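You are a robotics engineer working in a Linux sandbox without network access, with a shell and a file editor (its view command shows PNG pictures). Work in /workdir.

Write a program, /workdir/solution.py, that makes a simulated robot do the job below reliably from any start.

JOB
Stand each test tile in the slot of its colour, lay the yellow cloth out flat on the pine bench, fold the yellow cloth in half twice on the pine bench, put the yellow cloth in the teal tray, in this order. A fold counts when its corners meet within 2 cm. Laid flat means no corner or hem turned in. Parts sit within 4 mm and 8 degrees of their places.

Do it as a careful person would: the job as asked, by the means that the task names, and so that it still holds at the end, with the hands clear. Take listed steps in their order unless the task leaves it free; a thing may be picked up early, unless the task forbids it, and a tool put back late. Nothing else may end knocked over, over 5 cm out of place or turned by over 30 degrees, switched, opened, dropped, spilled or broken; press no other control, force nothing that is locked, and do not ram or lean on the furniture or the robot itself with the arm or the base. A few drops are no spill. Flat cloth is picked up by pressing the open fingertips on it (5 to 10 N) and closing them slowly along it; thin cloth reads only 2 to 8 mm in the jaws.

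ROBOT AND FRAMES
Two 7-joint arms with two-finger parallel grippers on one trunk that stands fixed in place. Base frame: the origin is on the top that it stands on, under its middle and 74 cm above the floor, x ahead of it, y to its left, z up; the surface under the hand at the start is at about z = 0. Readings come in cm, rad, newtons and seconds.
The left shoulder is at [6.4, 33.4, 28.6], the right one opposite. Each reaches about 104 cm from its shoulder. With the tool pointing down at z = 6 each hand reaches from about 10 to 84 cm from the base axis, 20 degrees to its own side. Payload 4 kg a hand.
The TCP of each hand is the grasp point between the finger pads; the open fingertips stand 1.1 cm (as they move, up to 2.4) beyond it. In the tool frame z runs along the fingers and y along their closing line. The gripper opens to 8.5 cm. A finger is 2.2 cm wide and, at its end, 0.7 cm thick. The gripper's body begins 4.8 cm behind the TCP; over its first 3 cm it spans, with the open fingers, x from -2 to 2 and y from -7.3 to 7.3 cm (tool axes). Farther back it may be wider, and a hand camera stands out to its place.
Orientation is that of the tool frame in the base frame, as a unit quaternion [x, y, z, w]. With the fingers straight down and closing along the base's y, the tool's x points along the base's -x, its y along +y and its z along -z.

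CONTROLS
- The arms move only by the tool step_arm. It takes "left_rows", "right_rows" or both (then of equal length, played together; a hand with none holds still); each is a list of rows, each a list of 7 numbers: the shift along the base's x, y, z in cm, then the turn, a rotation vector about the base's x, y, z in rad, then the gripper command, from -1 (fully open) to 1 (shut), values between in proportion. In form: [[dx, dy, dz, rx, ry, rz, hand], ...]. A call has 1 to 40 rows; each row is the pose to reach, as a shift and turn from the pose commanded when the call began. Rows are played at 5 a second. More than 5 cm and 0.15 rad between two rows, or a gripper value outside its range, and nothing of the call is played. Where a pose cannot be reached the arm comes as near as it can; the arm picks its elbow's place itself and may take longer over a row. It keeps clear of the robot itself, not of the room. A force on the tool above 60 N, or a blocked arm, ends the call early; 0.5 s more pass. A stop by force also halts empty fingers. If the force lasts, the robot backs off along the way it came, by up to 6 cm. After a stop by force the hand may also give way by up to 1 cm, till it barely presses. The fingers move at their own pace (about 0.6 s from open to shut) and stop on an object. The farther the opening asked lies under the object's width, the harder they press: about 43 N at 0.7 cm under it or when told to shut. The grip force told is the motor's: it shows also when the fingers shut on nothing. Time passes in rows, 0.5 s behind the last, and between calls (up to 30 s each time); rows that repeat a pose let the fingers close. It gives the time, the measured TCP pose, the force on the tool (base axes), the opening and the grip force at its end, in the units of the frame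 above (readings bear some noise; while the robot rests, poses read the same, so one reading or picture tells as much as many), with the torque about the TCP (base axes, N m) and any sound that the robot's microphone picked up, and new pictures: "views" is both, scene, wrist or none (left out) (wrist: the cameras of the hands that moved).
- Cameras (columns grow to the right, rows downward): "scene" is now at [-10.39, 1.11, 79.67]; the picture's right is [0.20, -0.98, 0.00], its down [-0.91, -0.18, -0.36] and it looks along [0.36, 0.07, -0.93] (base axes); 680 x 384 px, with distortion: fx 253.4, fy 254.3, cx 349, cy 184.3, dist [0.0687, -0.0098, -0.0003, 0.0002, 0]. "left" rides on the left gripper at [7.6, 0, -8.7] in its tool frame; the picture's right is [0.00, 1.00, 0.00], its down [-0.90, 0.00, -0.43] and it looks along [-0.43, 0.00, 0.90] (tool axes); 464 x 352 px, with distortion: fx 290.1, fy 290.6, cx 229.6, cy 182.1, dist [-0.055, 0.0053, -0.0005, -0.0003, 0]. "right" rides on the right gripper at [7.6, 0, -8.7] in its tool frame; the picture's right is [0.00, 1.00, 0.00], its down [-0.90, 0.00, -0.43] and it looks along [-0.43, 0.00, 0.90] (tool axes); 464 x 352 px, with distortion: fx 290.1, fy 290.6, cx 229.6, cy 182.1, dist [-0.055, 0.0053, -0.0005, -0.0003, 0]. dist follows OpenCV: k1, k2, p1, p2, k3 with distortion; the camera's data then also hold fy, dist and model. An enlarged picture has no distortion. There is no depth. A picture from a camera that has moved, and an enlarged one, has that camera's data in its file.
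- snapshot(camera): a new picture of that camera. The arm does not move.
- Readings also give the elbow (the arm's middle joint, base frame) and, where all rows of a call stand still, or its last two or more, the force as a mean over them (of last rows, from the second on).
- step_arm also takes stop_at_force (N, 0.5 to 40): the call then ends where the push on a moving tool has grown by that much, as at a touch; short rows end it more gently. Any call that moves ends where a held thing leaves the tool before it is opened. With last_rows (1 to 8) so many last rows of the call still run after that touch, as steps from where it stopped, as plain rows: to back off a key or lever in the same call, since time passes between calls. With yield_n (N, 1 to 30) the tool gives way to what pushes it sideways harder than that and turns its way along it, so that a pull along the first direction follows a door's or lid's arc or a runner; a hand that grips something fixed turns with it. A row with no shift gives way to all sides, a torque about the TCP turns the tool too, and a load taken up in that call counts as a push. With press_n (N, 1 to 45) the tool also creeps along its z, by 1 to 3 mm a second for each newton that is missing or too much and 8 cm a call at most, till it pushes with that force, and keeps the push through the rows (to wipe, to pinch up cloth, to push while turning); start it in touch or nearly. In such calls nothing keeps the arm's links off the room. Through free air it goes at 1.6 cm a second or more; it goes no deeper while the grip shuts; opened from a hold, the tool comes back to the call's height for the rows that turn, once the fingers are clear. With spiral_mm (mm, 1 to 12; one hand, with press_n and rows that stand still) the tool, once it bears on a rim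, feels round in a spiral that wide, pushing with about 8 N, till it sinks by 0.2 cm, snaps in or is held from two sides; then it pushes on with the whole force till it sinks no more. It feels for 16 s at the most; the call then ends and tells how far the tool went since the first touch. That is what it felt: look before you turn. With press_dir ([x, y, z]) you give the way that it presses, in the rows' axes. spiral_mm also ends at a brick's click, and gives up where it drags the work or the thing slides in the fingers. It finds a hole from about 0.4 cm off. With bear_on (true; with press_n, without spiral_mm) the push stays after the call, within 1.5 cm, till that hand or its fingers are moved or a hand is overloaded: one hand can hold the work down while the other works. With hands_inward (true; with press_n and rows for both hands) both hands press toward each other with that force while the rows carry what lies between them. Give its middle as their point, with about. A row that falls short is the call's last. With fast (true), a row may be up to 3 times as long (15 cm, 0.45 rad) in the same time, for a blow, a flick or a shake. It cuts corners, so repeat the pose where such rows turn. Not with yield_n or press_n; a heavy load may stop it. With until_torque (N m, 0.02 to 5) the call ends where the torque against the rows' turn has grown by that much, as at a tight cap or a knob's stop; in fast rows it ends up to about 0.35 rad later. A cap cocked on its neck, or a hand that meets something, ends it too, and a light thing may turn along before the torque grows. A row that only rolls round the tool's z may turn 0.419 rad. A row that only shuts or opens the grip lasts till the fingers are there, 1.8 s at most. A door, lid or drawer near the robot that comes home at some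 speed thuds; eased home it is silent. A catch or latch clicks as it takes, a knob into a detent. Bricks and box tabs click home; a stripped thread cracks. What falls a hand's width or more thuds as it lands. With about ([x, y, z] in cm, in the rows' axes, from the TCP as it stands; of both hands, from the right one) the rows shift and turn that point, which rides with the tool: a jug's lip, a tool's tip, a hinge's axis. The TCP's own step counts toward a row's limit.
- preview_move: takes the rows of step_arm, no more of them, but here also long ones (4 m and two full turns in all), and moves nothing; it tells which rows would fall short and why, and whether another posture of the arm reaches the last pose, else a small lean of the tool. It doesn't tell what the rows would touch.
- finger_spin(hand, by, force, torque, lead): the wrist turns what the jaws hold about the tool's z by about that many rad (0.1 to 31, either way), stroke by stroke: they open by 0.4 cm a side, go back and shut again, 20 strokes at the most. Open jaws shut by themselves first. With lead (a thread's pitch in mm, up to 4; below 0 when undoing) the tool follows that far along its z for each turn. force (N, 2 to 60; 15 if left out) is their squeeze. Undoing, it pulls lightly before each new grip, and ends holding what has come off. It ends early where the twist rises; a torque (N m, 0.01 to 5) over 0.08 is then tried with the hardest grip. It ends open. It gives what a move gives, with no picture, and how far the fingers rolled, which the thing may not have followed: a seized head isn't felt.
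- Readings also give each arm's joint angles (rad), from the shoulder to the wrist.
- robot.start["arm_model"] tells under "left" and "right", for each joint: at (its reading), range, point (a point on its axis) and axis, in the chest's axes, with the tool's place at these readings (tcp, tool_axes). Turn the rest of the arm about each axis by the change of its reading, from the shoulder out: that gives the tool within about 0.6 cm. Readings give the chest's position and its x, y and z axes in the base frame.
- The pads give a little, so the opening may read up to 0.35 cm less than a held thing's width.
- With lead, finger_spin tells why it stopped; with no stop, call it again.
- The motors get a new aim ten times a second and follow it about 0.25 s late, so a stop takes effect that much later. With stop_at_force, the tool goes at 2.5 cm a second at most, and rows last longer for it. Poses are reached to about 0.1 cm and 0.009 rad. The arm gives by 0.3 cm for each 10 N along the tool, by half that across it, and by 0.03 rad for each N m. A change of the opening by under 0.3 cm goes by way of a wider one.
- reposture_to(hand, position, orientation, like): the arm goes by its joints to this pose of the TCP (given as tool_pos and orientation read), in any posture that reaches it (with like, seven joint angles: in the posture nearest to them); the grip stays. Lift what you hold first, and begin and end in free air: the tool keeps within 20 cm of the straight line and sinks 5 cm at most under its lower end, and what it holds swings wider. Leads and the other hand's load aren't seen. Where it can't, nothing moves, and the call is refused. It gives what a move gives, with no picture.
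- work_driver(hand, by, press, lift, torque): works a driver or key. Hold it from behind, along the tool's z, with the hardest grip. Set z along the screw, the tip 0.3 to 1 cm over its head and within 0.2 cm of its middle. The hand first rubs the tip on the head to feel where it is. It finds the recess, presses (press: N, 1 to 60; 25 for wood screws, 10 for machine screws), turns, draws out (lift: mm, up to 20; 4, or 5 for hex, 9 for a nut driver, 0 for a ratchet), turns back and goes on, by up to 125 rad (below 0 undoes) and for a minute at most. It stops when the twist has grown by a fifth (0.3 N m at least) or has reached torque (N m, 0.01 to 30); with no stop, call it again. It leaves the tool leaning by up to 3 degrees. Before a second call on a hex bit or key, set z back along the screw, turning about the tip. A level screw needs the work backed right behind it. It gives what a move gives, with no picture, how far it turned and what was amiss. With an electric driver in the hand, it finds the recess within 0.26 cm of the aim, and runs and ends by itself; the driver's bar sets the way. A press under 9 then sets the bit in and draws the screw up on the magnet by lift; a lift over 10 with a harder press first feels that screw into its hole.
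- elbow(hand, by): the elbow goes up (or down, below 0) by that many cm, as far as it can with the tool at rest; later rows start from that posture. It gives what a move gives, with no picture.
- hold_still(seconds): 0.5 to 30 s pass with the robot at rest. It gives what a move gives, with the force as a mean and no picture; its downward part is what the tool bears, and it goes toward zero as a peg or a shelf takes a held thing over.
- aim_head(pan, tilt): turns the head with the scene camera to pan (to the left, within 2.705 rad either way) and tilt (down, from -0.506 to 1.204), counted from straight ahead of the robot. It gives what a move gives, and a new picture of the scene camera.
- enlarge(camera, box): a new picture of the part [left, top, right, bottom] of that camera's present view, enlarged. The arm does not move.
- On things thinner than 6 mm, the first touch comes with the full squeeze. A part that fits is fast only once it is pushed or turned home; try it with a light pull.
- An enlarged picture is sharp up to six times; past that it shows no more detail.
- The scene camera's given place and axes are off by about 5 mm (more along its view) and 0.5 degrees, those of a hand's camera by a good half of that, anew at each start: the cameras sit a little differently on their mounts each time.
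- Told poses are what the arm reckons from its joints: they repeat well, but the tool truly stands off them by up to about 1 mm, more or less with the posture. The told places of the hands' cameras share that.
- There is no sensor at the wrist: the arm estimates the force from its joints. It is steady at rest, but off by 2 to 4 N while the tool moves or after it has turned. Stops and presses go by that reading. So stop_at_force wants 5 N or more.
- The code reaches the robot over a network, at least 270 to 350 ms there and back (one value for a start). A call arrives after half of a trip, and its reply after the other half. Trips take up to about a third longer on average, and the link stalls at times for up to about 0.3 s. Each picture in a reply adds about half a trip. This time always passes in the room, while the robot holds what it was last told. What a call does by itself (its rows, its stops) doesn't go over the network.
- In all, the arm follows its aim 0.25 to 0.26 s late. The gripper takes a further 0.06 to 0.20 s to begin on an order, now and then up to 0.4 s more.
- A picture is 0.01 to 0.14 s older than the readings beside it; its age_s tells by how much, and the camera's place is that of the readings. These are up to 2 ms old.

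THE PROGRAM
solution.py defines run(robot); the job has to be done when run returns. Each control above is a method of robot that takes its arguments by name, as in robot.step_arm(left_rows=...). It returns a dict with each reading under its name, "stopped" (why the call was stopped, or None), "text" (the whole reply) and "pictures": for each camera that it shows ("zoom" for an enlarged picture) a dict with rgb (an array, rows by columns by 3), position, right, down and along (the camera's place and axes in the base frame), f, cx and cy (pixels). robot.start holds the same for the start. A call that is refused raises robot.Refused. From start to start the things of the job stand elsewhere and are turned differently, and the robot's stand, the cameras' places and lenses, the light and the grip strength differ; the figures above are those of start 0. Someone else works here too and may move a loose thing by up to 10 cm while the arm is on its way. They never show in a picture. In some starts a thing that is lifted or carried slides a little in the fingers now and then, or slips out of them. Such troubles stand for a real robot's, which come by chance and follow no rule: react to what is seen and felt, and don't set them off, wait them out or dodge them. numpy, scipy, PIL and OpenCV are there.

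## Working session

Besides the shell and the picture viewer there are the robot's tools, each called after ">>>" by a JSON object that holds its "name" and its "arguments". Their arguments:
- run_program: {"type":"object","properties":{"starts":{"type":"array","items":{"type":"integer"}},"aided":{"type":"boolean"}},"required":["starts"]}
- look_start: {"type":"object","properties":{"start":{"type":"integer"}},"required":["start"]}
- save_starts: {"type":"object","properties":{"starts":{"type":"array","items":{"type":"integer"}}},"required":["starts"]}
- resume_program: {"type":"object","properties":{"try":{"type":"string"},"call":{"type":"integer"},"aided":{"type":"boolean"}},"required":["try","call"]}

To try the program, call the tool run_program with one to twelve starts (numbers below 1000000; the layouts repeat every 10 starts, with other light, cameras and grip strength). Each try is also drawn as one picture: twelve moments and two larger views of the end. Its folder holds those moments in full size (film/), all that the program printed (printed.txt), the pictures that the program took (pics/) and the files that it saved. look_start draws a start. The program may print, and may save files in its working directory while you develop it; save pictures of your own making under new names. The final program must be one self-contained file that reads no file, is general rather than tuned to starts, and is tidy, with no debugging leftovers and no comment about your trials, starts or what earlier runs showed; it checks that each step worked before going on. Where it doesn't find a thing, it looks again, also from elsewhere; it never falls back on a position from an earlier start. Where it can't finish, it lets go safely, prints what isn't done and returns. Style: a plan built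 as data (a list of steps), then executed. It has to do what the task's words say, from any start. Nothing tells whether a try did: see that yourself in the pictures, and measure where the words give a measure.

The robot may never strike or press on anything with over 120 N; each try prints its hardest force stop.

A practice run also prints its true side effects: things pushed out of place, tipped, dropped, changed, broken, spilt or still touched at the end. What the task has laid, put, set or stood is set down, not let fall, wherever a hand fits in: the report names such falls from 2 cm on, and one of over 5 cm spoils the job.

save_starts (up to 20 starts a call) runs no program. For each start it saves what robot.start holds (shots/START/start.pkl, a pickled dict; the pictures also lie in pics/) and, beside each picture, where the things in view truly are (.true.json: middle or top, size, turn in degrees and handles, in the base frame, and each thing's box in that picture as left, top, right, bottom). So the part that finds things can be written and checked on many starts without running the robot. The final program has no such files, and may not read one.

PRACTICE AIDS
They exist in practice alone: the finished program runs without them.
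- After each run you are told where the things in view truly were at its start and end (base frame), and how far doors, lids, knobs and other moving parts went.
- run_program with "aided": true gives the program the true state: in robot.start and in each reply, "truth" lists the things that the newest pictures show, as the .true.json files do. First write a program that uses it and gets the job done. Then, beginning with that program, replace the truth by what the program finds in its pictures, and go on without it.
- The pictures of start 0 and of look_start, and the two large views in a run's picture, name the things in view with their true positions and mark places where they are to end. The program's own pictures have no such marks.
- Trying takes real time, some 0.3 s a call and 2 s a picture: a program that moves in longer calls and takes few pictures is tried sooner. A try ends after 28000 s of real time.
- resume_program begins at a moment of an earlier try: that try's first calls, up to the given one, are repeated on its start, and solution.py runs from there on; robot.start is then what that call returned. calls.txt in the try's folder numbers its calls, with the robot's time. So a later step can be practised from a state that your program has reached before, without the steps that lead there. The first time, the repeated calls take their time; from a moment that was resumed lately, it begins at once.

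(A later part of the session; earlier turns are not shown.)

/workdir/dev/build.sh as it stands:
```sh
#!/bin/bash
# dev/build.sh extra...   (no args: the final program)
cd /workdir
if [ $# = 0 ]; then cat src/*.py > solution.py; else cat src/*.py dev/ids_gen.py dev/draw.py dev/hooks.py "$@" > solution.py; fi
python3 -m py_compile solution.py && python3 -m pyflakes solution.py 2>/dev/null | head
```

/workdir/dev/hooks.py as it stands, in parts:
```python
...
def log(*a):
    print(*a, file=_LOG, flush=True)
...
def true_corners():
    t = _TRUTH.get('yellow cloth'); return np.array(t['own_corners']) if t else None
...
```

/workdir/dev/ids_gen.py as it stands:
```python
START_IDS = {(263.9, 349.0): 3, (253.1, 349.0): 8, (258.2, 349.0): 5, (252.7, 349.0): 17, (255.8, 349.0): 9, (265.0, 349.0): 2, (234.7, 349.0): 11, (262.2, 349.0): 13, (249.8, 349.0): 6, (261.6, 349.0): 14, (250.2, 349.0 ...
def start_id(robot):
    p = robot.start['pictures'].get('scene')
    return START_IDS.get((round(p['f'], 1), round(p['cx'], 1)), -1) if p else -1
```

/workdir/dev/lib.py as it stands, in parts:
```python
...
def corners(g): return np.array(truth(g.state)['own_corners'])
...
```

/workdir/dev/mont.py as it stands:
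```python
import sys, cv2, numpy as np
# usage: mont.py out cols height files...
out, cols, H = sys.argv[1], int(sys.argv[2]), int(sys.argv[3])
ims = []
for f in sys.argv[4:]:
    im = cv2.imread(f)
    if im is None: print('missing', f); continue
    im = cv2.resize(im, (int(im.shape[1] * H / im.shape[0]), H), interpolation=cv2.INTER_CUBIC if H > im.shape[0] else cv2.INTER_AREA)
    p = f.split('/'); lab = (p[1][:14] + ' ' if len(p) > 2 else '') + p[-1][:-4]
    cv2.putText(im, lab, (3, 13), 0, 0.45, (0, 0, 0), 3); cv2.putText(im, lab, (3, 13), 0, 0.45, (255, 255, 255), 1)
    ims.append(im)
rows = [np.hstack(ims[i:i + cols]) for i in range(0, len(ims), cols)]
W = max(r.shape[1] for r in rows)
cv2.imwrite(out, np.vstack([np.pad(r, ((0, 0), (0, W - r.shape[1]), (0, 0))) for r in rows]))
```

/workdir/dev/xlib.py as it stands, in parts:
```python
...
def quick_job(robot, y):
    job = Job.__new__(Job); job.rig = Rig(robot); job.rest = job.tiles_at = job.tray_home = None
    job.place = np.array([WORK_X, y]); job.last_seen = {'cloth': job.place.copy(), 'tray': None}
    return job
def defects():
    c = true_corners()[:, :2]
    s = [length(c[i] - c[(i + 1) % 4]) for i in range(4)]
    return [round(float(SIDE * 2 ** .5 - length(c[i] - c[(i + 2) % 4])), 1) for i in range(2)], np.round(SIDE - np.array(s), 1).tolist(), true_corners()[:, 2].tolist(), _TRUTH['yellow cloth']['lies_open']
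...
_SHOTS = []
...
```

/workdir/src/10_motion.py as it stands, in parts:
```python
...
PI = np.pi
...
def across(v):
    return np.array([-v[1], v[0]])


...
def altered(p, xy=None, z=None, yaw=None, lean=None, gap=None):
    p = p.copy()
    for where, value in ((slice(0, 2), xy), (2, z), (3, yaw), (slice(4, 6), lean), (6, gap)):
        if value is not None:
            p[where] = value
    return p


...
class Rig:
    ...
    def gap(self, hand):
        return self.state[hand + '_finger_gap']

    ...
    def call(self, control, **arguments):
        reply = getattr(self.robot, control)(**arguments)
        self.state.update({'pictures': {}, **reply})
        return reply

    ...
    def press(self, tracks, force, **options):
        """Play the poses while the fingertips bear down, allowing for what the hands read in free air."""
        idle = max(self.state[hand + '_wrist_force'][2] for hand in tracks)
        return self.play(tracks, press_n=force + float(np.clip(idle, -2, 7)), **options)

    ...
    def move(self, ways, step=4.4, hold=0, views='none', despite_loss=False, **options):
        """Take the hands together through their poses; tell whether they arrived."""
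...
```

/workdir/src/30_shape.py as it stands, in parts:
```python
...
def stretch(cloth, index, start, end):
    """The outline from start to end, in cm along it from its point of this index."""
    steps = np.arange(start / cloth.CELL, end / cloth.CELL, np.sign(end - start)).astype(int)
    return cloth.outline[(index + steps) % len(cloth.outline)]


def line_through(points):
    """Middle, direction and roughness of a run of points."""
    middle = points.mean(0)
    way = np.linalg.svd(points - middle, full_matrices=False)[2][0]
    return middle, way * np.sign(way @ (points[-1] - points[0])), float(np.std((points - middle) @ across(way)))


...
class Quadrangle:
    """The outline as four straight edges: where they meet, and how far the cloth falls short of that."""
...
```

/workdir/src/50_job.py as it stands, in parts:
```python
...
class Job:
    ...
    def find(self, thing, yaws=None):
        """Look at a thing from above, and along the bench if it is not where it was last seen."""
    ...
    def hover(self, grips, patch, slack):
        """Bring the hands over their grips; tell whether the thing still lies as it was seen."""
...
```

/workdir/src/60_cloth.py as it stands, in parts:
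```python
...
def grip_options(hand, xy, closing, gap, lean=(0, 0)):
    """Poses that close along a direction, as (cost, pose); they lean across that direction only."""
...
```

```bash
cd /workdir; cat dev/rounds.py; python3 dev/rounds.py runs/032_start1 runs/032_start4 runs/032_start7 | cut -c1-190; grep -h STOP runs/032_start*/log.txt | sed 's/.*STOP//' | cut -c1-70 | sed 's/[0-9.]\+/N/g' | sort | uniq -c | sort -rn | head; grep -n "^#93 " -B6 -A4 runs/032_start7/log.txt | cut -c1-330
```

```text
import re,sys,numpy as np
for f in sys.argv[1:]:
  print('##',f,[l.strip() for l in open(f+'/log.txt') if l.startswith('variant')])
  out=[];corners=None;seen=False
  for l in open(f+'/log.txt'):
    m=re.search(r'(\[\[.*\]\])',l)
    if l.startswith('== cloth'):
        m=re.search(r'cloth (\d+) t (\S+).*misfit (\[.*?\])(?: open (\S+))?',l)
        if out: print(' ',' '.join(out),'=> c%s %s %s'%(m.group(1),m.group(4),m.group(3)))
        out=[];seen=False
    elif '> hold' in l:
        h=re.search(r"'way', (\S+), 'taut', (\w+), 'span (\d+) turn (\S+)'.*?\((\d\.\d)\).*?\((\d\.\d)\)",l)
        out.append('H(w%s %s s%s t%s a%s/%s)'%(h.group(1),h.group(2)[0],h.group(3),h.group(4),h.group(5),h.group(6)) if h else 'H-')
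    elif '> preview' in l and 'short' in l: out.append('x')
    elif 'MOVED' in l: out.append('MOVED')
    elif l.startswith('#'):
        w=l.split()[2].split('/')[-1]
        hs=re.findall(r'([lr])\[(.*?)\] g(\S+) F(\S+)',l)
        if w=='look' and m: corners=np.array(eval(m.group(1)))
        if w=='tug' and 'tug' not in out: out.append('tug')
        if w=='pinch' and not seen:
            seen=True
            for h,p,g,F in hs:
                p=np.array(eval(p)); d=np.linalg.norm(corners[:,:2]-p[:2],axis=1) if corners is not None else np.zeros(4); o=np.argsort(d)
                out.append('%s@'%h+'/'.join('c%d:%.0f'%(i,d[i]) for i in o[:2] if d[i]<6 or i==o[0]))
        elif w in('pinch','carry'):
            s=','.join(g[1:] if g[0]=='0' else g for h,p,g,F in hs)
            if len(hs)==2 and w=='carry' and 'STOP' in l and 'force' in l: s+='~%.0f'%np.linalg.norm(np.subtract(eval(hs[0][1])[:2],eval(hs[1][1])[:2]))
            elif 'STOP' in l: s+='!'+('lost' if 'left the tool' in l else 'F' if 'force' in l else 'blk')
            if w=='pinch' and out and out[-1].startswith('p'): out.pop()
            if not(out and out[-1]==w[0]+s): out.append(w[0]+s)
        elif 'STOP' in l and w!='lower_tile': out.append('STOP:'+w)
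## runs/032_start1 ['variant 1 2.4 13 10 0.9 8']
  r@c1:4 p.22 c.22 => c2 0.28 [8.6  1.61]
  H(w1 F s12 t0.0 a1.0/0.2) l@c2:4 r@c1:9 p.25,.36 c.25,.36 c.25,.36~13 c.25,.36 => c4 0.44 [9.76 1.54]
  H(w-1 T s14 t-0.8 a0.9/0.1) l@c3:3 r@c0:5 p.14,.25 c.14,.25 => c5 0.54 [2.42 0.68]
  H(w1 T s18 t0.6 a1.0/0.1) l@c2:3 r@c1:4 p.14,.25 c.14,.25 c.14,.22 => c6 0.66 [1.93 0.57]
  H(w-1 F s21 t1.5 a1.0/1.0) l@c2:3 r@c3:3 p.22,.22 c.22,.22 c.22,.22~18 c.22,.22 => c7 0.87 [2.5  0.84]
  tug => c8 0.95 [2.68 0.78]
  tug => c9 0.96 [2.87 0.57]
  tug => c10 0.98 [3.59 0.15]
  tug => c11 0.96 [2.7  0.34]
  H(w-1 T s21 t0.2 a1.0/1.0) l@c2:3 r@c3:3 p.14,.25 c.14,.25 => c12 0.90 [3.87 0.19]
  tug => c13 0.98 [3.35 0.12]
  tug => c14 0.96 [2.8  0.38]
  tug => c15 0.96 [2.87 0.4 ]
  tug => c16 0.96 [3.14 0.15]
  H(w-1 T s22 t-1.3 a1.0/1.0) l@c3:3 r@c0:4 p.14,.22 c.14,.22 => c17 0.90 [3.48 0.54]
  tug => c18 0.97 [3.06 0.43]
  tug => c19 0.98 [3.44 0.17]
  l@c3:14 r@c1:9 p.22,.22 c.22,.22 c.25,.22 => c21 0.51 [0.79 0.11]
  l@c1:18 r@c0:14 p.14,.25 STOP:let_go => c23 0.50 [0.99 0.3 ]
  l@c1:18 r@c3:13 p.22,.22 STOP:let_go => c24 0.50 [1.07 0.27]
  l@c3:18 r@c3:13 p.36,.22 STOP:let_go => c25 0.50 [1.18 0.3 ]
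  l@c1:18 r@c3:13 p.22,.22 => c26 0.51 [0.89 0.29]
## runs/032_start4 ['variant 4 2.4 13 10 1.6 8']
  r@c1:5 p.24 c.24 => c2 0.25 [1.08 1.27]
  H(w1 F s15 t-0.0 a0.8/0.1) l@c3:3/c0:5 r@c1:8 p.28,.84 c.28,.84 c.28,.24~19 c.28,.24 => c4 0.36 [2.07 0.54]
  H(w-1 T s17 t0.5 a0.8/1.0) l@c3:5 r@c0:3 p.08,.20 => c5 0.36 [1.96 0.72]
  H(w-1 T s12 t-1.3 a0.9/0.1) l@c0:3 r@c1:3 p.20,.20 c.20,.20 => c6 0.49 [4.07 1.58]
  x H(w1 T s10 t0.5 a1.0/0.2) l@c3:3 r@c2:1 p.20,.32 c.20,.28 => c7 0.52 [1.64 0.28]
  H(w-1 T s20 t1.5 a1.0/1.0) l@c3:4 r@c0:3 p.00,.20 STOP:let_go => c8 0.51 [1.29 0.4 ]
  H(w1 T s19 t1.3 a1.0/1.0) l@c2:1 r@c1:5 p.24,.20 c.24,.20 => c9 0.47 [3.78 0.71]
  H(w-1 T s17 t0.1 a0.8/1.0) l@c3:4 r@c0:3 p.08,.20 => c10 0.47 [3.16 0.91]
  H(w1 T s17 t0.0 a1.0/1.0) l@c2:5 r@c1:6 p.28,.32 c.28,.32 => c11 0.43 [2.95 1.06]
  r@c0:3 p.20 c.20 => c12 0.46 [7.58 2.32]
  H(w-1 F s16 t0.8 a1.0/1.0) l@c2:5 r@c3:4/c1:6 p.28,.16 c.28,.16 c.32,.16~14 c.28,.16 => c13 0.65 [4.38 0.59]
  H- r@c1:2 p.16 c.16 => c14 0.38 [6.86 1.05]
  H(w1 F s11 t-0.7 a1.0/0.5) l@c3:1 r@c0:2/c2:4 p.20,.24 c.20,.24 c.20,.24~11 c.20,.20 => c15 0.68 [2.44 0.62]
  H(w-1 T s18 t-0.3 a1.0/1.0) l@c0:3 r@c1:3 p.20,.20 c.20,.20 => c16 0.70 [3.32 0.49]
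  H(w1 F s21 t-1.4 a1.0/1.0) l@c0:3 r@c3:0 p.20,.20 c.20,.20 c.20,.20~20 c.20,.20 => c17 0.76 [3.59 0.46]
  tug => c18 0.84 [1.25 0.4 ]
  tug => c19 0.95 [1.55 0.2 ]
  l@c1:14 r@c3:13 p.20,.24 c.20,.24 => c21 0.50 [1.77 0.22]
  l@c3:14 r@c3:11 p.24,.20 STOP:let_go => c23 0.50 [1.39 0.34]
  l@c3:14 r@c3:11 p.24,.40 c.24,.40 c.24,.44 => c24 0.27 [1.02 0.09]
  l@c3:12 r@c3:9 p.44,1.08 c.28,1.08 => c27 0.27 [1.3 0.1]
## runs/032_start7 ['variant 7 2.4 13 10 0.9 8']
  r@c1:4 p.16 c.16 => c2 0.36 [3.11 0.22]
  H(w1 T s13 t-0.8 a1.0/0.1) l@c3:3 r@c2:5 p.20,.20 c.20,.20 => c4 0.39 [2.7  0.39]
  H(w-1 T s17 t0.1 a0.4/1.0) l@c3:9 r@c1:3 p.20,.36 c.20,.36 => c5 0.40 [0.89 1.07]
  H(w1 F s18 t-0.6 a0.3/1.0) l@c3:3 r@c0:4 p.20,.84 c.20,.92 c.20,1.00~19 c.20,.92 => c6 0.67 [1.26 0.92]
  H(w1 T s19 t-1.5 a1.0/0.1) l@c2:3 r@c3:3 p.16,.12 c.16,.00!lost c.16,.00 => c7 0.42 [11.72  1.62]
  H(w1 T s20 t1.2 a1.0/0.7) l@c2:5 r@c3:7 p.16,.16 c.08,.16 => c8 0.67 [1.97 0.91]
  H(w-1 T s20 t-0.4 a1.0/1.0) l@c1:3 r@c0:4 p.20,.00!lost => c9 0.67 [2.27 0.77]
  H(w-1 T s19 t-0.4 a1.0/1.0) l@c1:3 r@c0:3 => c10 0.67 [2.06 0.8 ]
  H(w-1 T s19 t-0.4 a1.0/1.0) l@c1:3 r@c0:3 STOP:let_go => c11 0.65 [2.14 0.69]
  H- r@c2:4 p.20 c.20 => c12 0.38 [7.3  1.83]
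  H(w1 F s23 t0.0 a1.0/1.0) l@c0:4 r@c2:3 p.20,.24 c.20,.24 c.20,.32~29 c.20,.28 => c13 0.42 [7.41 3.58]
  H(w-1 T s18 t0.7 a1.0/1.0) l@c0:5 r@c3:3/c1:4 p.20,.20 c.20,.20 => c14 0.55 [0.55 0.42]
  x x H(w-1 F s15 t0.2 a0.1/1.0) l@c0:6 r@c3:3 p.08,.20 STOP:let_go => c15 0.53 [0.86 0.46]
  H(w-1 T s20 t-1.4 a1.0/1.0) l@c3:3 r@c2:4 p.20,.24 c.20,.24 => c16 0.87 [1.59 0.32]
  tug => c17 0.94 [0.67 0.29]
  tug => c18 0.98 [0.49 0.11]
  l@c0:13 r@c1:13 p.24,.24 c.24,.24 => c20 0.51 [0.87 0.11]
  l@c1:17 r@c1:13 p.24,.28 c.24,.28 c.24,.44 => c22 0.26 [0.73 0.08]
  l@c2:17 r@c2:12 p.32,.20 c.32,.20 => c25 0.27 [0.74 0.1 ]
     15  stopped in row N (left hand): the held thing left the tool; the comma
      7  stopped in row N (right hand): the force on the tool changed by as m
      5  stopped in row N (right hand): the held thing left the tool; the comm
      5  stopped in row N (right hand): the force on the tool changed by as mu
      5  stopped in row N (left hand): the force on the tool changed by as muc
      2  stopped in row N (left hand): the held thing left the tool; the comm
      2  stopped in row N (left hand): the force on the tool changed by as mu
      1  stopped in row N (right hand): the held thing left the tool; the com
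      1  stopped in row N (right hand): the force on the tool passed its limit
      1  stopped in row N (left hand): the force on the tool passed its limit
137-== cloth 9 t 263.0 [ 46.  -17.5] [26.4 27.5] misfit [2.27 0.77] open 0.67 sides [24.0, 26.0, 23.0, 12.0] diag 35.0 18.8 z [0.1, 0.1, 0.1, 0.1]
138-   > preview 90 every row is in reach
139-   > hold ('way', -1, 'taut', True, 'span 19 turn -0.4', 'along', [np.float64(1.0), np.float64(1.0)]) (0.0s)
140-#91 265.9 hover/unwind  
141-      REPO [-0.2, 0.2, -0.3, 1.9, 0.1, 1.1, 0.2] [12.0, -35.0, 70.0] [0.1, 0.3, 0.0, 1.6, 0.0, 1.3, 0.3] [39.4, -30.9, 22.0, 3.5, 0.0, 0.0, 8.5]
142-#92 269.5 take/hover l[32.67, -13.45, 8.19, 3.58, -0.0, -0.0] g4.00 F2 r[39.37, -30.95, 8.21, 3.51, -0.01, 0.0] g4.04 F2  
143:#93 271.6 take/pinch l[32.43, -13.33, 1.54, 3.57, 0.01, 0.0] g4.00 F-0 r[39.27, -30.92, 1.75, 3.51, 0.0, 0.0] g4.04 F2 [[38.9, -34.0, 0.1], [29.9, -11.7, 0.1], [54.3, -2.6, 0.1], [44.6, -23.4, 0.1]] STOP stopped in row 4 (right hand): the force on the tool passed its limit at 60 N (the readings are from after the stop); the 
144-      POST left [1.5, 0.9, 0.7, 1.5, -0.7, 1.0, -0.9] [11.0, -1.0, 54.0]
145-      POST right [-0.1, 0.6, -0.2, 2.2, 0.2, 0.4, 0.1] [28.0, -35.0, 64.0]
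146-#94 272.6 take/unpinch l[32.49, -13.42, 0.64, 3.57, 0.01, 0.0] g4.00 F1 r[39.38, -31.09, 1.65, 3.51, -0.0, 0.02] g4.28 F27 [[38.9, -34.0, 0.1], [29.9, -11.7, 0.1], [54.3, -2.6, 0.1], [44.6, -23.4, 0.1]] 
147-#95 275.5 unpinch/let_go l[32.51, -13.44, 9.92, 3.57, 0.01, 0.0] g4.00 F0 r[39.36, -30.91, 8.93, 3.51, 0.0, 0.0] g4.04 F-0  
```

```bash
cd /workdir; python3 dev/mont.py tmp/a.png 9 210 runs/032_start1/c0*.png runs/032_start1/c1[0-8].png runs/032_start4/c0*.png runs/032_start4/c1[0-8].png runs/032_start7/c0*.png runs/032_start7/c1[0-8].png
```

```text
(no output)
```

View /workdir/tmp/a.png

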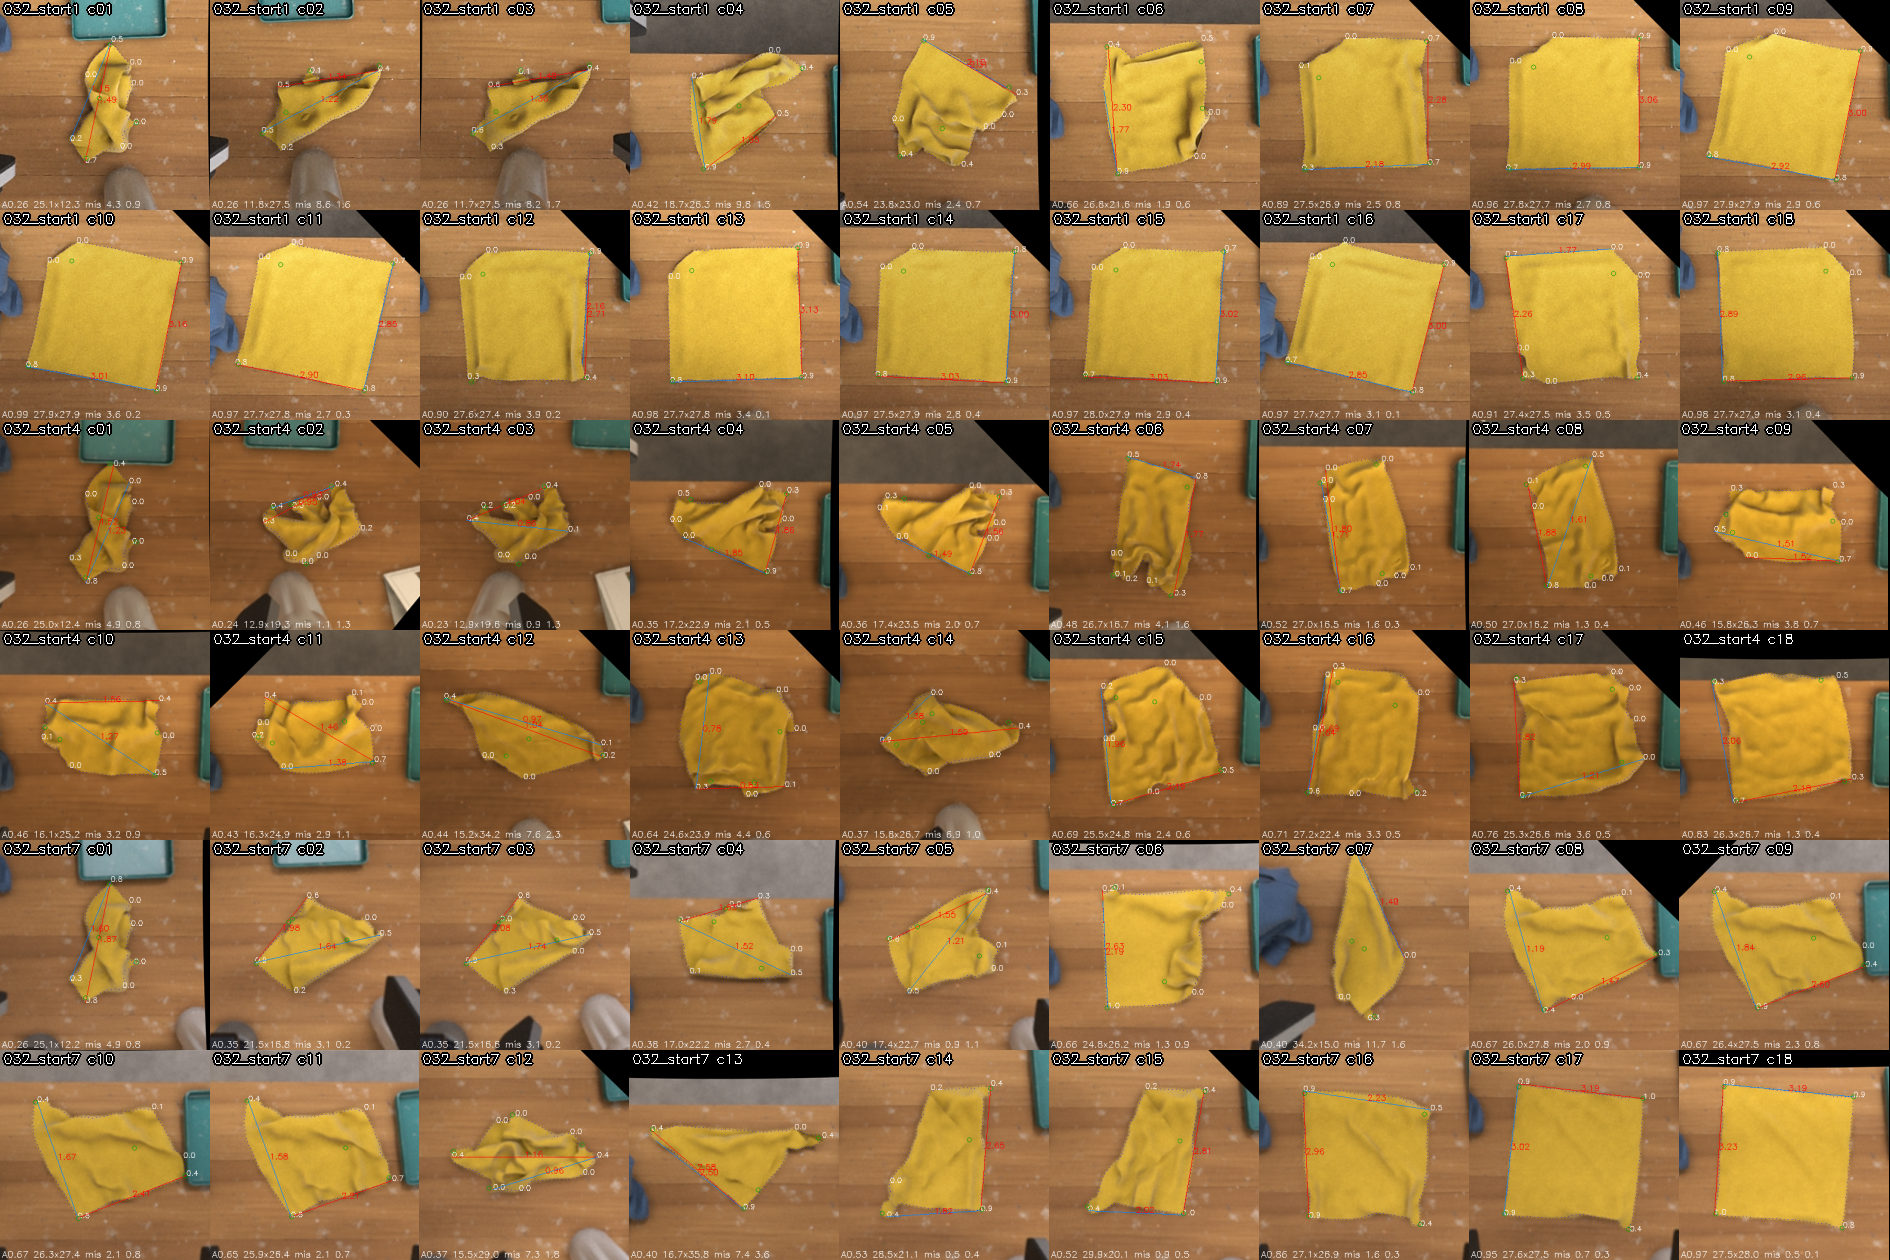

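```bash
cd /workdir
for r in 023 024 025; do echo "## $r"; cut -c1-250 runs/${r}_start4/log.txt | grep -v "^      " | head -40; done; ls runs/025_start4 runs/023_start4
```

```text
## 023
#1 178.3 find/look l[43.06, 5.97, 21.99, 3.14, -0.01, 0.0] g4.00 F2 r[36.73, -30.24, 41.15, 3.93, -0.21, -0.21] g8.52 F-1 [[47.0, -11.8, 0.1], [48.5, -38.8, 0.1], [21.4, -39.5, 0.2], [22.1, -14.1, 0.1]] 
== cloth 1 t 178.3 [ 34.7 -25.5] [27.8 27.9] misfit [1.7 1.2] open 0.98 sides [27.0, 27.1, 25.4, 25.0] diag 37.7 36.2 z [0.1, 0.1, 0.2, 0.1]
#2 182.9 hem_hold/hover l[43.5, -13.0, 8.18, 1.61, -0.0, -0.0] g4.00 F1 r[44.43, -37.41, 8.21, 4.75, -0.0, 0.0] g4.00 F-0  
#3 185.0 hem_hold/pinch l[43.54, -13.04, 0.44, 1.61, -0.0, 0.0] g4.00 F1 r[44.39, -37.37, 0.31, 4.75, -0.0, 0.0] g4.00 F-0 [[47.0, -11.8, 0.1], [48.6, -38.8, 0.2], [21.4, -39.5, 0.2], [22.1, -14.1, 0.1]] 
#4 193.4 hem_hold/pinch l[43.61, -13.29, 0.17, 1.6, -0.0, 0.01] g0.24 F9 r[44.56, -37.31, 0.11, 4.75, -0.0, -0.0] g0.20 F9 [[45.3, -11.8, 0.0], [47.5, -38.0, 0.5], [24.4, -41.0, 0.3], [23.6, -15.5, 0.1]] 
#5 195.2 hem_hold/pinch l[43.46, -13.11, 1.78, 1.6, 0.0, 0.0] g0.24 F2 r[44.36, -37.31, 1.85, 4.75, 0.0, 0.0] g0.20 F0 [[44.7, -12.0, 0.2], [47.1, -38.0, 0.6], [24.5, -41.0, 0.3], [23.6, -15.5, 0.1]] 
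#6 198.0 lay_by_hold/carry l[55.05, -13.89, 27.69, 1.57, -0.44, -0.0] g0.24 F0 r[55.03, -38.12, 27.64, 4.71, -0.45, 0.0] g0.20 F-1 [[56.7, -12.9, 26.4], [57.9, -39.1, 26.9], [56.8, -40.1, 5.6], [55.9, -14.6, 6.5]] 
#7 202.7 lay_by_hold/carry l[23.0, -13.89, 2.43, 1.57, -0.01, 0.0] g0.24 F1 r[23.05, -38.14, 2.54, 4.72, 0.29, -0.09] g0.20 F1 [[23.9, -13.0, 0.5], [25.8, -38.6, 1.1], [42.7, -40.9, 0.2], [42.1, -14.9, 1.3]] 
#8 204.7 lay_by_hold/release l[20.5, -13.8, 7.52, 1.57, -0.01, 0.0] g4.52 F1 r[20.54, -38.16, 7.52, 4.72, 0.28, -0.08] g4.48 F1 [[23.2, -13.3, 0.3], [25.1, -39.3, 0.5], [42.7, -40.8, 0.1], [42.1, -14.9, 1.3]] 
#9 208.1 find/look l[42.97, 6.17, 21.88, 1.57, 0.0, -0.01] g4.00 F1 r[34.68, -31.78, 41.12, 4.71, 0.0, -0.3] g8.52 F0 [[23.2, -13.3, 0.3], [25.1, -39.3, 0.5], [42.7, -40.8, 0.1], [42.1, -14.9, 1.3]] 
== cloth 2 t 208.1 [ 31.6 -26.9] [24.2 27.9] misfit [1.7 1.6] open 0.84 sides [26.1, 17.7, 25.9, 19.0] diag 33.7 29.7 z [0.3, 0.5, 0.1, 1.3]
#10 212.6 tug/hover l[42.43, -15.91, 8.24, 3.15, 0.0, 0.0] g0.00 F2 r[41.47, -39.35, 8.18, 3.14, -0.0, 0.0] g0.00 F0  
#11 214.7 run/tug l[42.55, -15.96, 0.53, 3.15, 0.0, -0.0] g0.00 F1 r[41.43, -39.3, 0.53, 3.14, 0.0, -0.0] g0.00 F0 [[23.2, -13.3, 0.3], [25.1, -39.3, 0.5], [42.7, -40.8, 0.1], [42.1, -15.0, 1.1]] 
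#12 219.6 run/tug l[50.19, -15.13, 0.14, 3.13, -0.0, 0.01] g0.00 F7 r[49.95, -39.68, 0.11, 3.14, 0.0, -0.01] g0.00 F7 [[30.7, -13.6, 0.3], [33.3, -39.5, 0.5], [51.1, -41.1, 0.0], [49.7, -14.2, 0.6]] 
#13 220.8 run/tug l[50.35, -14.51, 7.59, 3.14, -0.0, 0.0] g0.00 F1 r[50.03, -39.95, 7.82, 3.14, -0.0, 0.0] g0.00 F0 [[30.6, -13.4, 0.3], [33.8, -39.1, 0.5], [51.8, -40.0, 0.2], [50.0, -13.5, 1.2]] 
#14 225.3 find/look l[42.96, 5.28, 22.0, 3.14, 0.0, 0.0] g4.00 F2 r[27.38, -22.42, 41.19, 2.36, -0.21, 0.21] g8.52 F0 [[30.6, -13.4, 0.3], [33.8, -39.1, 0.5], [51.8, -40.0, 0.2], [50.0, -13.5, 1.2]] 
#15 227.7 find/look l[43.06, 5.29, 22.0, 3.14, 0.0, 0.0] g4.00 F1 r[35.78, -22.5, 41.19, 2.35, -0.21, 0.21] g8.52 F0 [[30.6, -13.4, 0.3], [33.8, -39.1, 0.5], [51.8, -40.0, 0.2], [50.0, -13.5, 1.2]] 
== cloth 3 t 227.7 [ 40. -27.] [24.4 27.9] misfit [1.6 1.6] open 0.84 sides [25.9, 18.0, 26.6, 19.4] diag 34.0 30.3 z [0.3, 0.5, 0.2, 1.2]
#16 231.7 tug/hover l[28.76, -15.18, 8.2, 3.14, -0.0, -0.01] g0.00 F1 r[31.15, -39.52, 8.19, 3.14, 0.05, -0.01] g0.00 F1  
#17 233.8 run/tug l[28.8, -15.15, 0.66, 3.14, -0.0, 0.01] g0.00 F1 r[31.17, -39.56, 0.57, 3.14, 0.05, -0.02] g0.00 F1 [[30.6, -13.4, 0.3], [34.0, -39.0, 0.3], [51.7, -40.1, 0.2], [50.0, -13.5, 1.2]] 
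#18 237.8 run/tug l[23.96, -14.98, 0.17, 3.15, -0.0, -0.0] g0.00 F7 r[24.93, -40.29, 0.4, 3.14, 0.22, -0.08] g0.00 F7 [[25.8, -13.3, 0.1], [27.8, -39.9, 0.2], [45.4, -41.5, 0.2], [45.2, -15.1, 1.2]] 
#19 239.0 run/tug l[23.82, -14.85, 7.96, 3.15, -0.0, -0.0] g0.00 F1 r[24.73, -40.29, 7.96, 3.14, 0.23, -0.08] g0.00 F1 [[25.8, -13.3, 0.4], [27.7, -39.7, 0.3], [45.3, -41.5, 0.2], [45.3, -15.1, 1.2]] 
#20 242.6 find/look l[43.0, 5.17, 21.98, 3.15, 0.0, 0.0] g4.00 F1 r[35.74, -31.14, 41.15, 3.93, -0.2, -0.21] g8.52 F1 [[25.8, -13.3, 0.4], [27.7, -39.7, 0.3], [45.3, -41.5, 0.2], [45.3, -15.1, 1.2]] 
== cloth 4 t 242.6 [ 34.4 -27.4] [24.4 28.1] misfit [1.8 1.8] open 0.86 sides [26.5, 17.7, 26.4, 19.6] diag 34.3 30.3 z [0.4, 0.3, 0.2, 1.2]
#21 246.2 run/bear r[43.18, -40.2, 5.0, 3.14, -0.0, 0.0] g0.00 F1  
#22 247.4 run/bear r[43.17, -40.13, 0.58, 3.15, 0.0, -0.0] g0.00 F1  
#23 249.4 run/bear r[43.21, -40.14, 0.11, 3.14, 0.0, 0.0] g0.00 F11  
#24 252.6 run/rub l[41.79, -21.31, 5.0, 3.14, -0.0, -0.01] g0.00 F1  
#25 253.8 run/rub l[41.92, -21.2, 0.67, 3.14, -0.0, 0.0] g0.00 F2  
#26 258.9 run/rub l[41.26, -14.02, 0.13, 3.14, -0.0, 0.01] g0.00 F4  
#27 260.1 rub/up l[41.2, -13.65, 7.81, 3.14, -0.0, 0.0] g0.00 F1  
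#28 261.5 run/up r[43.15, -40.1, 7.94, 3.14, -0.0, 0.0] g0.00 F0  
#29 265.5 find/look l[42.99, 4.74, 22.05, 3.14, 0.0, 0.0] g4.00 F1 r[30.23, -22.86, 41.08, 2.36, -0.21, 0.21] g8.52 F-1 [[26.4, -12.7, 0.4], [28.6, -38.7, 0.3], [45.5, -41.3, 0.3], [45.3, -15.2, 1.2]] 
== cloth 5 t 265.5 [ 34.5 -27.2] [23.9 28.3] misfit [2.4 2.1] open 0.83 sides [26.1, 17.1, 26.1, 19.1] diag 34.4 28.8 z [0.4, 0.3, 0.3, 1.2]
#30 269.4 run/bear r[43.8, -40.32, 4.93, 3.14, 0.0, -0.0] g0.00 F0  
#31 270.8 run/bear r[43.87, -40.39, 0.66, 3.14, 0.0, 0.01] g0.00 F-0  
#32 272.8 run/bear r[43.93, -40.4, 0.1, 3.14, -0.0, 0.01] g0.00 F20  
#33 276.0 run/rub l[42.28, -21.39, 4.98, 3.14, 0.0, -0.0] g0.00 F1  
#34 277.2 run/rub l[42.21, -21.4, 0.52, 3.14, 0.0, -0.0] g0.00 F0  
#35 282.3 run/rub l[41.63, -14.5, 0.12, 3.14, -0.01, 0.02] g0.00 F8  
## 024
#1 178.3 find/look l[43.06, 5.97, 21.99, 3.14, -0.01, 0.0] g4.00 F2 r[36.71, -30.21, 41.11, 3.93, -0.21, -0.21] g8.52 F-1 [[47.0, -11.8, 0.1], [48.5, -38.8, 0.1], [21.4, -39.5, 0.2], [22.1, -14.1, 0.1]] 
== cloth 1 t 178.3 [ 34.7 -25.5] [27.8 28. ] misfit [1.7 1.3] open 0.98 sides [27.0, 27.1, 25.4, 25.0] diag 37.7 36.2 z [0.1, 0.1, 0.2, 0.1]
#2 181.9 hem_hold/hover l[46.35, -15.66, 8.2, 3.19, 0.0, 0.0] g4.00 F1 r[47.17, -34.47, 8.22, 3.19, 0.01, 0.0] g3.96 F-1  
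#3 184.0 hem_hold/pinch l[46.46, -15.65, 0.35, 3.18, 0.0, -0.0] g4.00 F1 r[47.11, -34.42, 0.29, 3.18, 0.0, 0.0] g3.96 F0 [[47.0, -11.8, 0.1], [48.5, -38.8, 0.1], [21.4, -39.5, 0.2], [22.1, -14.1, 0.1]] 
#4 186.9 hem_hold/pinch l[46.58, -17.69, 0.17, 3.18, -0.01, 0.0] g0.28 F10 r[47.28, -32.57, 0.15, 3.18, -0.01, -0.0] g0.20 F8 [[47.5, -15.7, 0.0], [48.5, -35.6, 0.5], [23.8, -40.1, 0.2], [24.5, -14.3, 0.1]] 
#5 188.7 hem_hold/pinch l[46.36, -17.69, 1.76, 3.18, -0.0, 0.0] g0.20 F0 r[47.11, -32.41, 1.93, 3.19, -0.0, -0.0] g0.20 F-0 [[47.7, -16.3, 0.1], [48.7, -34.6, 0.1], [24.0, -40.0, 0.2], [24.6, -14.3, 0.1]] 
#6 192.3 lay_by_hold/carry l[55.11, -18.61, 32.11, 3.15, -0.48, 0.04] g0.20 F1 r[54.92, -33.35, 32.06, 3.15, -0.45, -0.01] g0.20 F-1 [[57.3, -17.5, 31.0], [57.0, -35.7, 30.9], [53.8, -38.3, 9.8], [54.1, -15.3, 11.2]] 
#7 197.3 lay_by_hold/carry l[22.97, -18.58, 2.51, 3.14, -0.0, 0.0] g0.20 F1 r[23.0, -33.43, 2.45, 3.14, 0.3, 0.01] g0.20 F0 [[24.4, -18.3, 0.2], [24.1, -35.3, 0.1], [38.9, -40.0, 0.1], [37.6, -13.8, 1.3]] 
#8 199.3 lay_by_hold/release l[20.5, -18.53, 7.49, 3.14, -0.0, 0.0] g4.52 F0 r[20.53, -33.39, 7.47, 3.14, 0.29, 0.0] g4.48 F0 [[24.5, -17.1, 0.7], [25.7, -37.3, 0.2], [38.9, -40.0, 0.1], [37.6, -13.8, 1.3]] 
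#9 203.9 find/look l[42.94, 6.09, 21.99, 3.14, -0.0, -0.01] g4.00 F0 r[30.37, -21.47, 41.18, 2.36, -0.21, 0.21] g8.48 F0 [[24.5, -17.1, 0.7], [25.7, -37.3, 0.2], [38.9, -40.0, 0.1], [37.6, -13.8, 1.3]] 
== cloth 2 t 203.9 [ 30.  -26.9] [20.8 27.7] misfit [2.7 2.3] open 0.67 sides [20.2, 13.5, 26.3, 13.5] diag 27.1 26.4 z [0.7, 0.2, 0.1, 1.3]
#10 207.5 _run_code/run r[43.04, -52.04, 21.98, 2.36, 0.01, 0.0] g4.00 F0  
#11 210.5 _run_code/run l[35.34, -13.78, 6.75, 3.14, 0.1, 0.01] g8.52 F0  
#12 215.1 _run_code/run l[32.89, -13.81, 2.99, 3.15, -0.6, -0.0] g8.52 F1  
#13 220.1 _run_code/run l[36.63, -17.43, 16.91, 4.38, -0.13, -0.48] g8.52 F-0  
#14 227.2 _run_code/run l[36.1, -9.35, 3.04, 1.88, -0.18, 0.57] g8.52 F2  
## 025
#1 178.3 find/look l[43.06, 5.97, 21.99, 3.14, -0.01, 0.0] g4.00 F2 r[36.73, -30.24, 41.15, 3.93, -0.21, -0.21] g8.52 F-1 [[47.0, -11.8, 0.1], [48.5, -38.8, 0.1], [21.4, -39.5, 0.2], [22.1, -14.1, 0.1]] 
== cloth 1 t 178.3 [ 34.7 -25.5] [27.8 27.9] misfit [1.7 1.2] open 0.98 sides [27.0, 27.1, 25.4, 25.0] diag 37.7 36.2 z [0.1, 0.1, 0.2, 0.1]
#2 182.7 hem_hold/hover l[44.94, -12.98, 8.15, 1.61, 0.0, -0.0] g4.00 F1 r[45.82, -37.33, 8.18, 4.75, 0.0, 0.01] g4.00 F-0  
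#3 184.8 hem_hold/pinch l[44.88, -12.96, 0.38, 1.61, 0.0, 0.0] g4.00 F2 r[45.8, -37.3, 0.34, 4.75, -0.0, -0.0] g4.00 F0 [[47.0, -11.7, 0.1], [48.5, -38.8, 0.2], [21.4, -39.5, 0.2], [22.1, -14.1, 0.1]] 
#4 193.0 hem_hold/pinch l[45.04, -13.2, 0.17, 1.61, -0.01, 0.0] g0.24 F9 r[45.99, -37.32, 0.12, 4.75, -0.01, 0.0] g0.44 F9 [[45.1, -11.9, 0.0], [47.3, -38.6, 0.0], [23.1, -39.7, 0.3], [23.8, -14.3, 0.1]] 
#5 195.0 hem_hold/pinch l[44.9, -13.02, 1.81, 1.61, -0.0, -0.0] g0.24 F1 r[45.87, -37.27, 1.91, 4.75, -0.0, 0.0] g0.24 F-0 [[44.9, -11.6, 1.7], [47.1, -37.4, 0.4], [24.5, -40.8, 0.3], [23.6, -15.5, 0.1]] 
#6 197.8 lay_by_hold/carry l[54.99, -13.83, 27.59, 1.57, -0.45, -0.0] g0.24 F0 r[54.99, -38.14, 27.63, 4.71, -0.45, -0.01] g0.24 F-1 [[55.2, -12.5, 27.3], [56.5, -38.3, 26.5], [52.6, -40.0, 5.1], [53.7, -14.5, 6.5]] 
#7 202.4 lay_by_hold/carry l[23.07, -13.86, 2.5, 1.57, 0.0, 0.01] g0.24 F1 r[22.93, -38.17, 2.41, 4.71, 0.29, -0.08] g0.24 F0 [[23.1, -12.5, 2.1], [23.9, -38.3, 0.7], [42.8, -41.0, 0.3], [42.5, -15.1, 1.3]] 
#8 204.5 lay_by_hold/release l[20.56, -13.85, 7.57, 1.57, 0.0, 0.01] g4.48 F1 r[20.5, -38.2, 7.41, 4.71, 0.29, -0.08] g4.48 F0 [[24.4, -13.1, 0.9], [25.1, -39.4, 0.2], [42.8, -41.0, 0.2], [42.5, -15.1, 1.3]] 
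#9 207.9 find/look l[43.0, 6.24, 21.88, 1.57, -0.0, -0.0] g4.04 F0 r[34.58, -31.76, 41.17, 4.71, 0.0, -0.3] g8.52 F0 [[24.4, -13.1, 0.9], [25.1, -39.4, 0.2], [42.8, -41.0, 0.2], [42.5, -15.1, 1.3]] 
== cloth 2 t 207.9 [ 32.4 -26.8] [22.8 28.3] misfit [1.8 1.2] open 0.81 sides [26.3, 17.8, 25.9, 18.2] diag 33.4 29.9 z [0.9, 0.2, 0.2, 1.3]
#10 211.0 _run_code/run r[42.99, -52.05, 22.01, 4.27, 0.0, -0.0] g4.00 F-0  
#11 215.5 run/shot l[38.33, -15.14, 4.66, 3.15, -0.2, 0.0] g8.52 F2  
#12 219.5 _run_code/run l[40.75, -16.84, 3.98, 2.37, 0.0, 0.0] g0.00 F1  
#13 221.0 _run_code/run l[40.73, -16.99, 0.5, 2.37, 0.0, 0.0] g0.00 F2  
#14 223.3 _run_code/run l[43.77, -13.69, 0.46, 2.36, 0.0, -0.01] g0.00 F1  
#15 225.5 _run_code/run l[43.89, -13.83, 0.1, 2.36, 0.0, -0.0] g0.00 F13  
#16 227.6 _run_code/run  
#17 228.9 run/up l[43.82, -13.7, 4.73, 2.36, 0.0, -0.0] g0.00 F-1  
#18 232.7 run/shot l[39.3, -14.14, 4.55, 3.14, -0.2, -0.0] g8.52 F1  
#19 236.6 _run_code/run l[40.82, -16.87, 4.04, 2.36, 0.0, 0.0] g0.00 F2  
#20 238.3 _run_code/run l[40.73, -16.98, 0.47, 2.37, -0.0, -0.0] g0.00 F0  
#21 240.6 _run_code/run l[43.76, -13.67, 0.35, 2.36, -0.0, 0.0] g0.00 F0  
#22 242.6 _run_code/run l[43.9, -13.82, 0.1, 2.36, -0.01, 0.0] g0.00 F13  
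#23 258.6 _run_code/run  
#24 259.9 run/up l[43.8, -13.73, 4.6, 2.36, -0.0, -0.0] g0.00 F-0  
#25 263.7 run/shot l[39.29, -14.31, 4.56, 3.14, -0.19, 0.0] g8.52 F1  
#26 275.2 _run_code/run  
#27 275.2 _run_code/run  
runs/023_start4:
c01.png
c02.png
c03.png
c04.png
c05.png
c06.png
calls.txt
film
film.png
log.txt
pics
printed.txt
solution.py

runs/025_start4:
c01.png
c02.png
calls.txt
e11.png
e18.png
e25.png
film
film.png
log.txt
pics
printed.txt
solution.py
```

```bash
cd /workdir; cat > dev/x2.py <<'E'
MAXTRY = 10
def zoom(job, hand, name, box=(150, 150, 310, 290)):
    r = job.rig.call('enlarge', camera=hand, box=list(box)); im = cv2.resize(r['pictures']['zoom']['rgb'], (300, 262), interpolation=cv2.INTER_AREA)
    cv2.putText(im, hand[0] + ' ' + name, (3, 14), 0, 0.5, (255, 255, 255), 1); _SHOTS.append(im); n = 6
    rows = [np.hstack((_SHOTS[i:i + n] + [_SHOTS[0] * 0] * n)[:n]) for i in range(0, len(_SHOTS), n)]
    cv2.imwrite('shots.png', np.vstack(rows)[..., ::-1])
def flap_of(cloth):
    shape = Quadrangle(cloth); d = cdist(shape.corners, cloth.outline); k = d.min(1).argmax(); i = d[k].argmin()
    mid, way, _ = line_through(stretch(cloth, i, -1.2, 1.2)); out = -across(way)
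    depth = (shape.corners[k] - mid) @ out
    return shape.corners[k] - out * depth, out, depth
def run(robot):
    job = quick_job(robot, -26); rig = job.rig; job.last_seen['cloth'] = np.array([35, -26.])
    for variant in (0, 1, 2):
        cloth = job.find('cloth'); hinge, out, depth = flap_of(cloth)
        log('FLAP', hinge.round(1), out.round(2), round(depth, 2), defects())
        if depth < 0.9: break
        hand = 'left' if hinge[1] > cloth.middle[1] else 'right'
        def rel(name):
            zoom(job, hand, '%d %s' % (variant, name)); c = true_corners(); c = c[np.linalg.norm(c[:, :2] - hinge, axis=1).argmin()]
            log('REL', variant, name, round((c[:2] - hinge) @ out, 1), round((c[:2] - hinge) @ across(out), 1), c[2], 'gap', rig.gap(hand))
        base = min(grip_options(hand, hinge, out, 3.2), key=lambda o: o[0] + 0.3 * abs(o[1][3] - PI))[1]
        def at(outer, z, gap, lean=0): return altered(base, xy=hinge + out * (outer - gap / 2), z=z, gap=gap, lean=base[4:6] + out * lean)
        g = depth + 1.4
        job.hover({hand: at(0.7, 0, g)}, cloth, 3)
        if variant < 2:
            rig.move({hand: at(0.7, 0.1, g)}, step=2.5); rel('down')
            if variant == 0:
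                rig.move({hand: [at(0.7 - g * s, z, g * (1 - s)) for s, z in ((.1, .05), (.2, .05), (.3, .1), (.4, .3), (.5, .6), (.6, .9), (.7, 1.0), (.75, 1.0))]}, hold=2); rel('up')
                rig.move({hand: [at(0.7 - g * s, z, g * (1 - s)) for s, z in ((.75, .6), (.75, .3), (.8, .3), (.9, .3), (1, .3))]}, hold=1)
            else:
                rig.press({hand: [at(0.7 - g * s, 0.1, g * (1 - s)) for s in np.r_[np.zeros(3), np.linspace(0, 1, 9)]]}, 5)
            rel('shut')
            rig.move({hand: [at(0.7 - g, 2.2, 0), at(0.7 - g, 2.2, 0, -0.6)]}, step=1, despite_loss=True); rel('lean')
            rig.move({hand: [at(-g, 1.0, 0, -0.6), at(-1 - g, 0.7, 0, -0.6)]}, step=0.7, despite_loss=True); rel('low')
            p = rig.aim[hand]
            rig.move({hand: [altered(p, z=p[2] + 0.3, gap=1.5), altered(p, z=p[2] + 0.6, gap=2.5), altered(p, z=p[2] + 0.6, gap=2.5), altered(p, xy=p[:2] - 2 * out, z=4, gap=2.5), at(1 - g, 5, 5)]}, step=1, despite_loss=True); rel('free')
        else:
            rig.move({hand: at(1.5, 0.1, 0)}, step=2.5); rel('down')
            rig.move({hand: [at(0.7 - a, z, 0) for a, z in ((0, .05), (.5, .05), (.9, .3), (1.3, .9), (1.8, 1.5), (2.5, 2.0))]}, step=0.5); rel('up')
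            rig.move({hand: [at(0.7 - a, z, 0) for a, z in ((3.5, 2), (4.5, 1.2))]}, step=0.5); rel('over')
            rig.move({hand: at(-2, 5, 5)}); rel('free')
        rig.move({hand: altered(rig.aim[hand], z=10)})
    cloth = job.find('cloth'); log('END', defects())
E
dev/build.sh dev/xlib.py dev/x2.py
```

```text
(no output)
```

>>> {"name": "resume_program", "arguments": {"try": "019_start4", "call": 52, "aided": true}}

```text
start 4: the program ran to its end; ended at 261 s after 43 calls; force stops 0; side effects: none; picture: runs/033_start4/film.png
truly, at the start (base frame, cm): curing rest middle [37.9, -75.8, 2.3], turned 92.0 degrees; green test tile middle [35.6, -88.8, 3.9], turned 92.0 degrees; red test tile middle [46.8, -88.4, 3.9], turned 92.0 degrees; cream test tile middle [30.0, -89.1, 3.9], turned 92.0 degrees; blue test tile middle [41.2, -88.6, 3.9], turned 92.0 degrees; yellow cloth middle [23.9, -29.1, 1.7], its own corners [[25.1, -27.3, 1.4], [36.3, -29.6, 1.0], [19.9, -35.1, 0.1], [12.4, -24.5, 0.1]], 28% lying open; pine bench top [17.0, -39.2, 0.0], turned -90.0 degrees; linen tray top [45.7, -33.0, 0.4], turned 88.0 degrees; curing leaflet middle [5.8, -74.9, 13.3], turned 104.0 degrees; blue work shorts middle [40.1, 1.9, 3.4], its own corners (two of the hem, then the upper outer ends) [[44.7, 0.9, 0.1], [43.8, 13.8, 0.1], [33.4, 13.7, 0.6], [30.8, -1.1, 0.2]], the middle of its top edge [38.1, 9.5, 0.1], 18% lying open; curing board middle [38.1, -81.7, 0.5], turned 92.0 degrees
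truly, at the end (base frame, cm): curing rest middle [37.9, -75.8, 2.3], turned 92.0 degrees; red test tile middle [46.8, -88.4, 3.9], turned 92.0 degrees; yellow cloth middle [34.5, -26.0, 0.2], its own corners [[46.9, -11.5, 0.1], [48.4, -38.7, 0.1], [21.4, -39.4, 0.2], [26.4, -18.3, 1.6]], 94% lying open; pine bench top [17.0, -39.2, 0.0], turned -90.0 degrees; linen tray top [45.7, -57.0, 0.4], turned 89.0 degrees; blue work shorts middle [40.1, 1.9, 3.4], its own corners (two of the hem, then the upper outer ends) [[44.7, 0.9, 0.1], [43.8, 13.8, 0.1], [33.4, 13.7, 0.6], [30.8, -1.1, 0.2]], the middle of its top edge [38.1, 9.5, 0.1], 18% lying open; folded blue shorts middle [33.9, 44.5, 2.4], turned 91.0 degrees; folded blue shorts middle [34.7, 44.8, 0.8], turned 89.0 degrees
```

```bash
cd /workdir; d=$(ls -d runs/* | tail -1); echo $d; grep -E "^(FLAP|REL|END|Trace)|STOP" $d/log.txt | cut -c1-220; cp $d/shots.png tmp/a.png
```

```text
runs/033_start4
FLAP [ 21.4 -12.9] [-0.76  0.65] 1.66 ([1.3, 2.9], [0.6, 0.5, 2.2, 2.6], [0.1, 0.1, 0.2, 0.1], 0.98)
REL 0 down -1.3 0.5 0.1 gap 3.08
REL 0 up -2.4 0.7 0.1 gap 0.68
REL 0 shut -3.0 0.6 0.0 gap 0.2
REL 0 lean -1.3 0.7 1.3 gap 0.2
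REL 0 low -2.9 0.7 0.1 gap 0.2
REL 0 free -1.9 0.4 0.1 gap 5.04
FLAP [ 22.2 -14.5] [-0.71  0.71] 3.01 ([1.2, 3.7], [0.4, 0.6, 2.7, 3.1], [0.1, 0.1, 0.3, 0.1], 0.97)
REL 1 down -0.3 -0.3 0.1 gap 4.36
REL 1 shut -3.8 -0.2 0.1 gap 0.2
REL 1 lean -3.7 -0.3 2.1 gap 0.2
REL 1 low -5.3 -0.2 0.7 gap 0.2
REL 1 free -5.5 -0.3 1.5 gap 2.48
FLAP [ 23.3 -18.3] [-0.8  0.6] 3.6 ([1.2, 8.9], [0.4, 0.6, 5.8, 5.9], [0.1, 0.1, 0.2, 1.5], 0.94)
REL 2 down -2.3 -1.8 1.5 gap 0.0
REL 2 up -2.5 -1.8 1.6 gap 0.0
REL 2 over -2.5 -1.8 1.6 gap 0.0
REL 2 free -2.5 -1.8 1.6 gap 5.0
END ([1.2, 9.0], [0.4, 0.6, 5.9, 6.0], [0.1, 0.1, 0.2, 1.6], 0.94)
```

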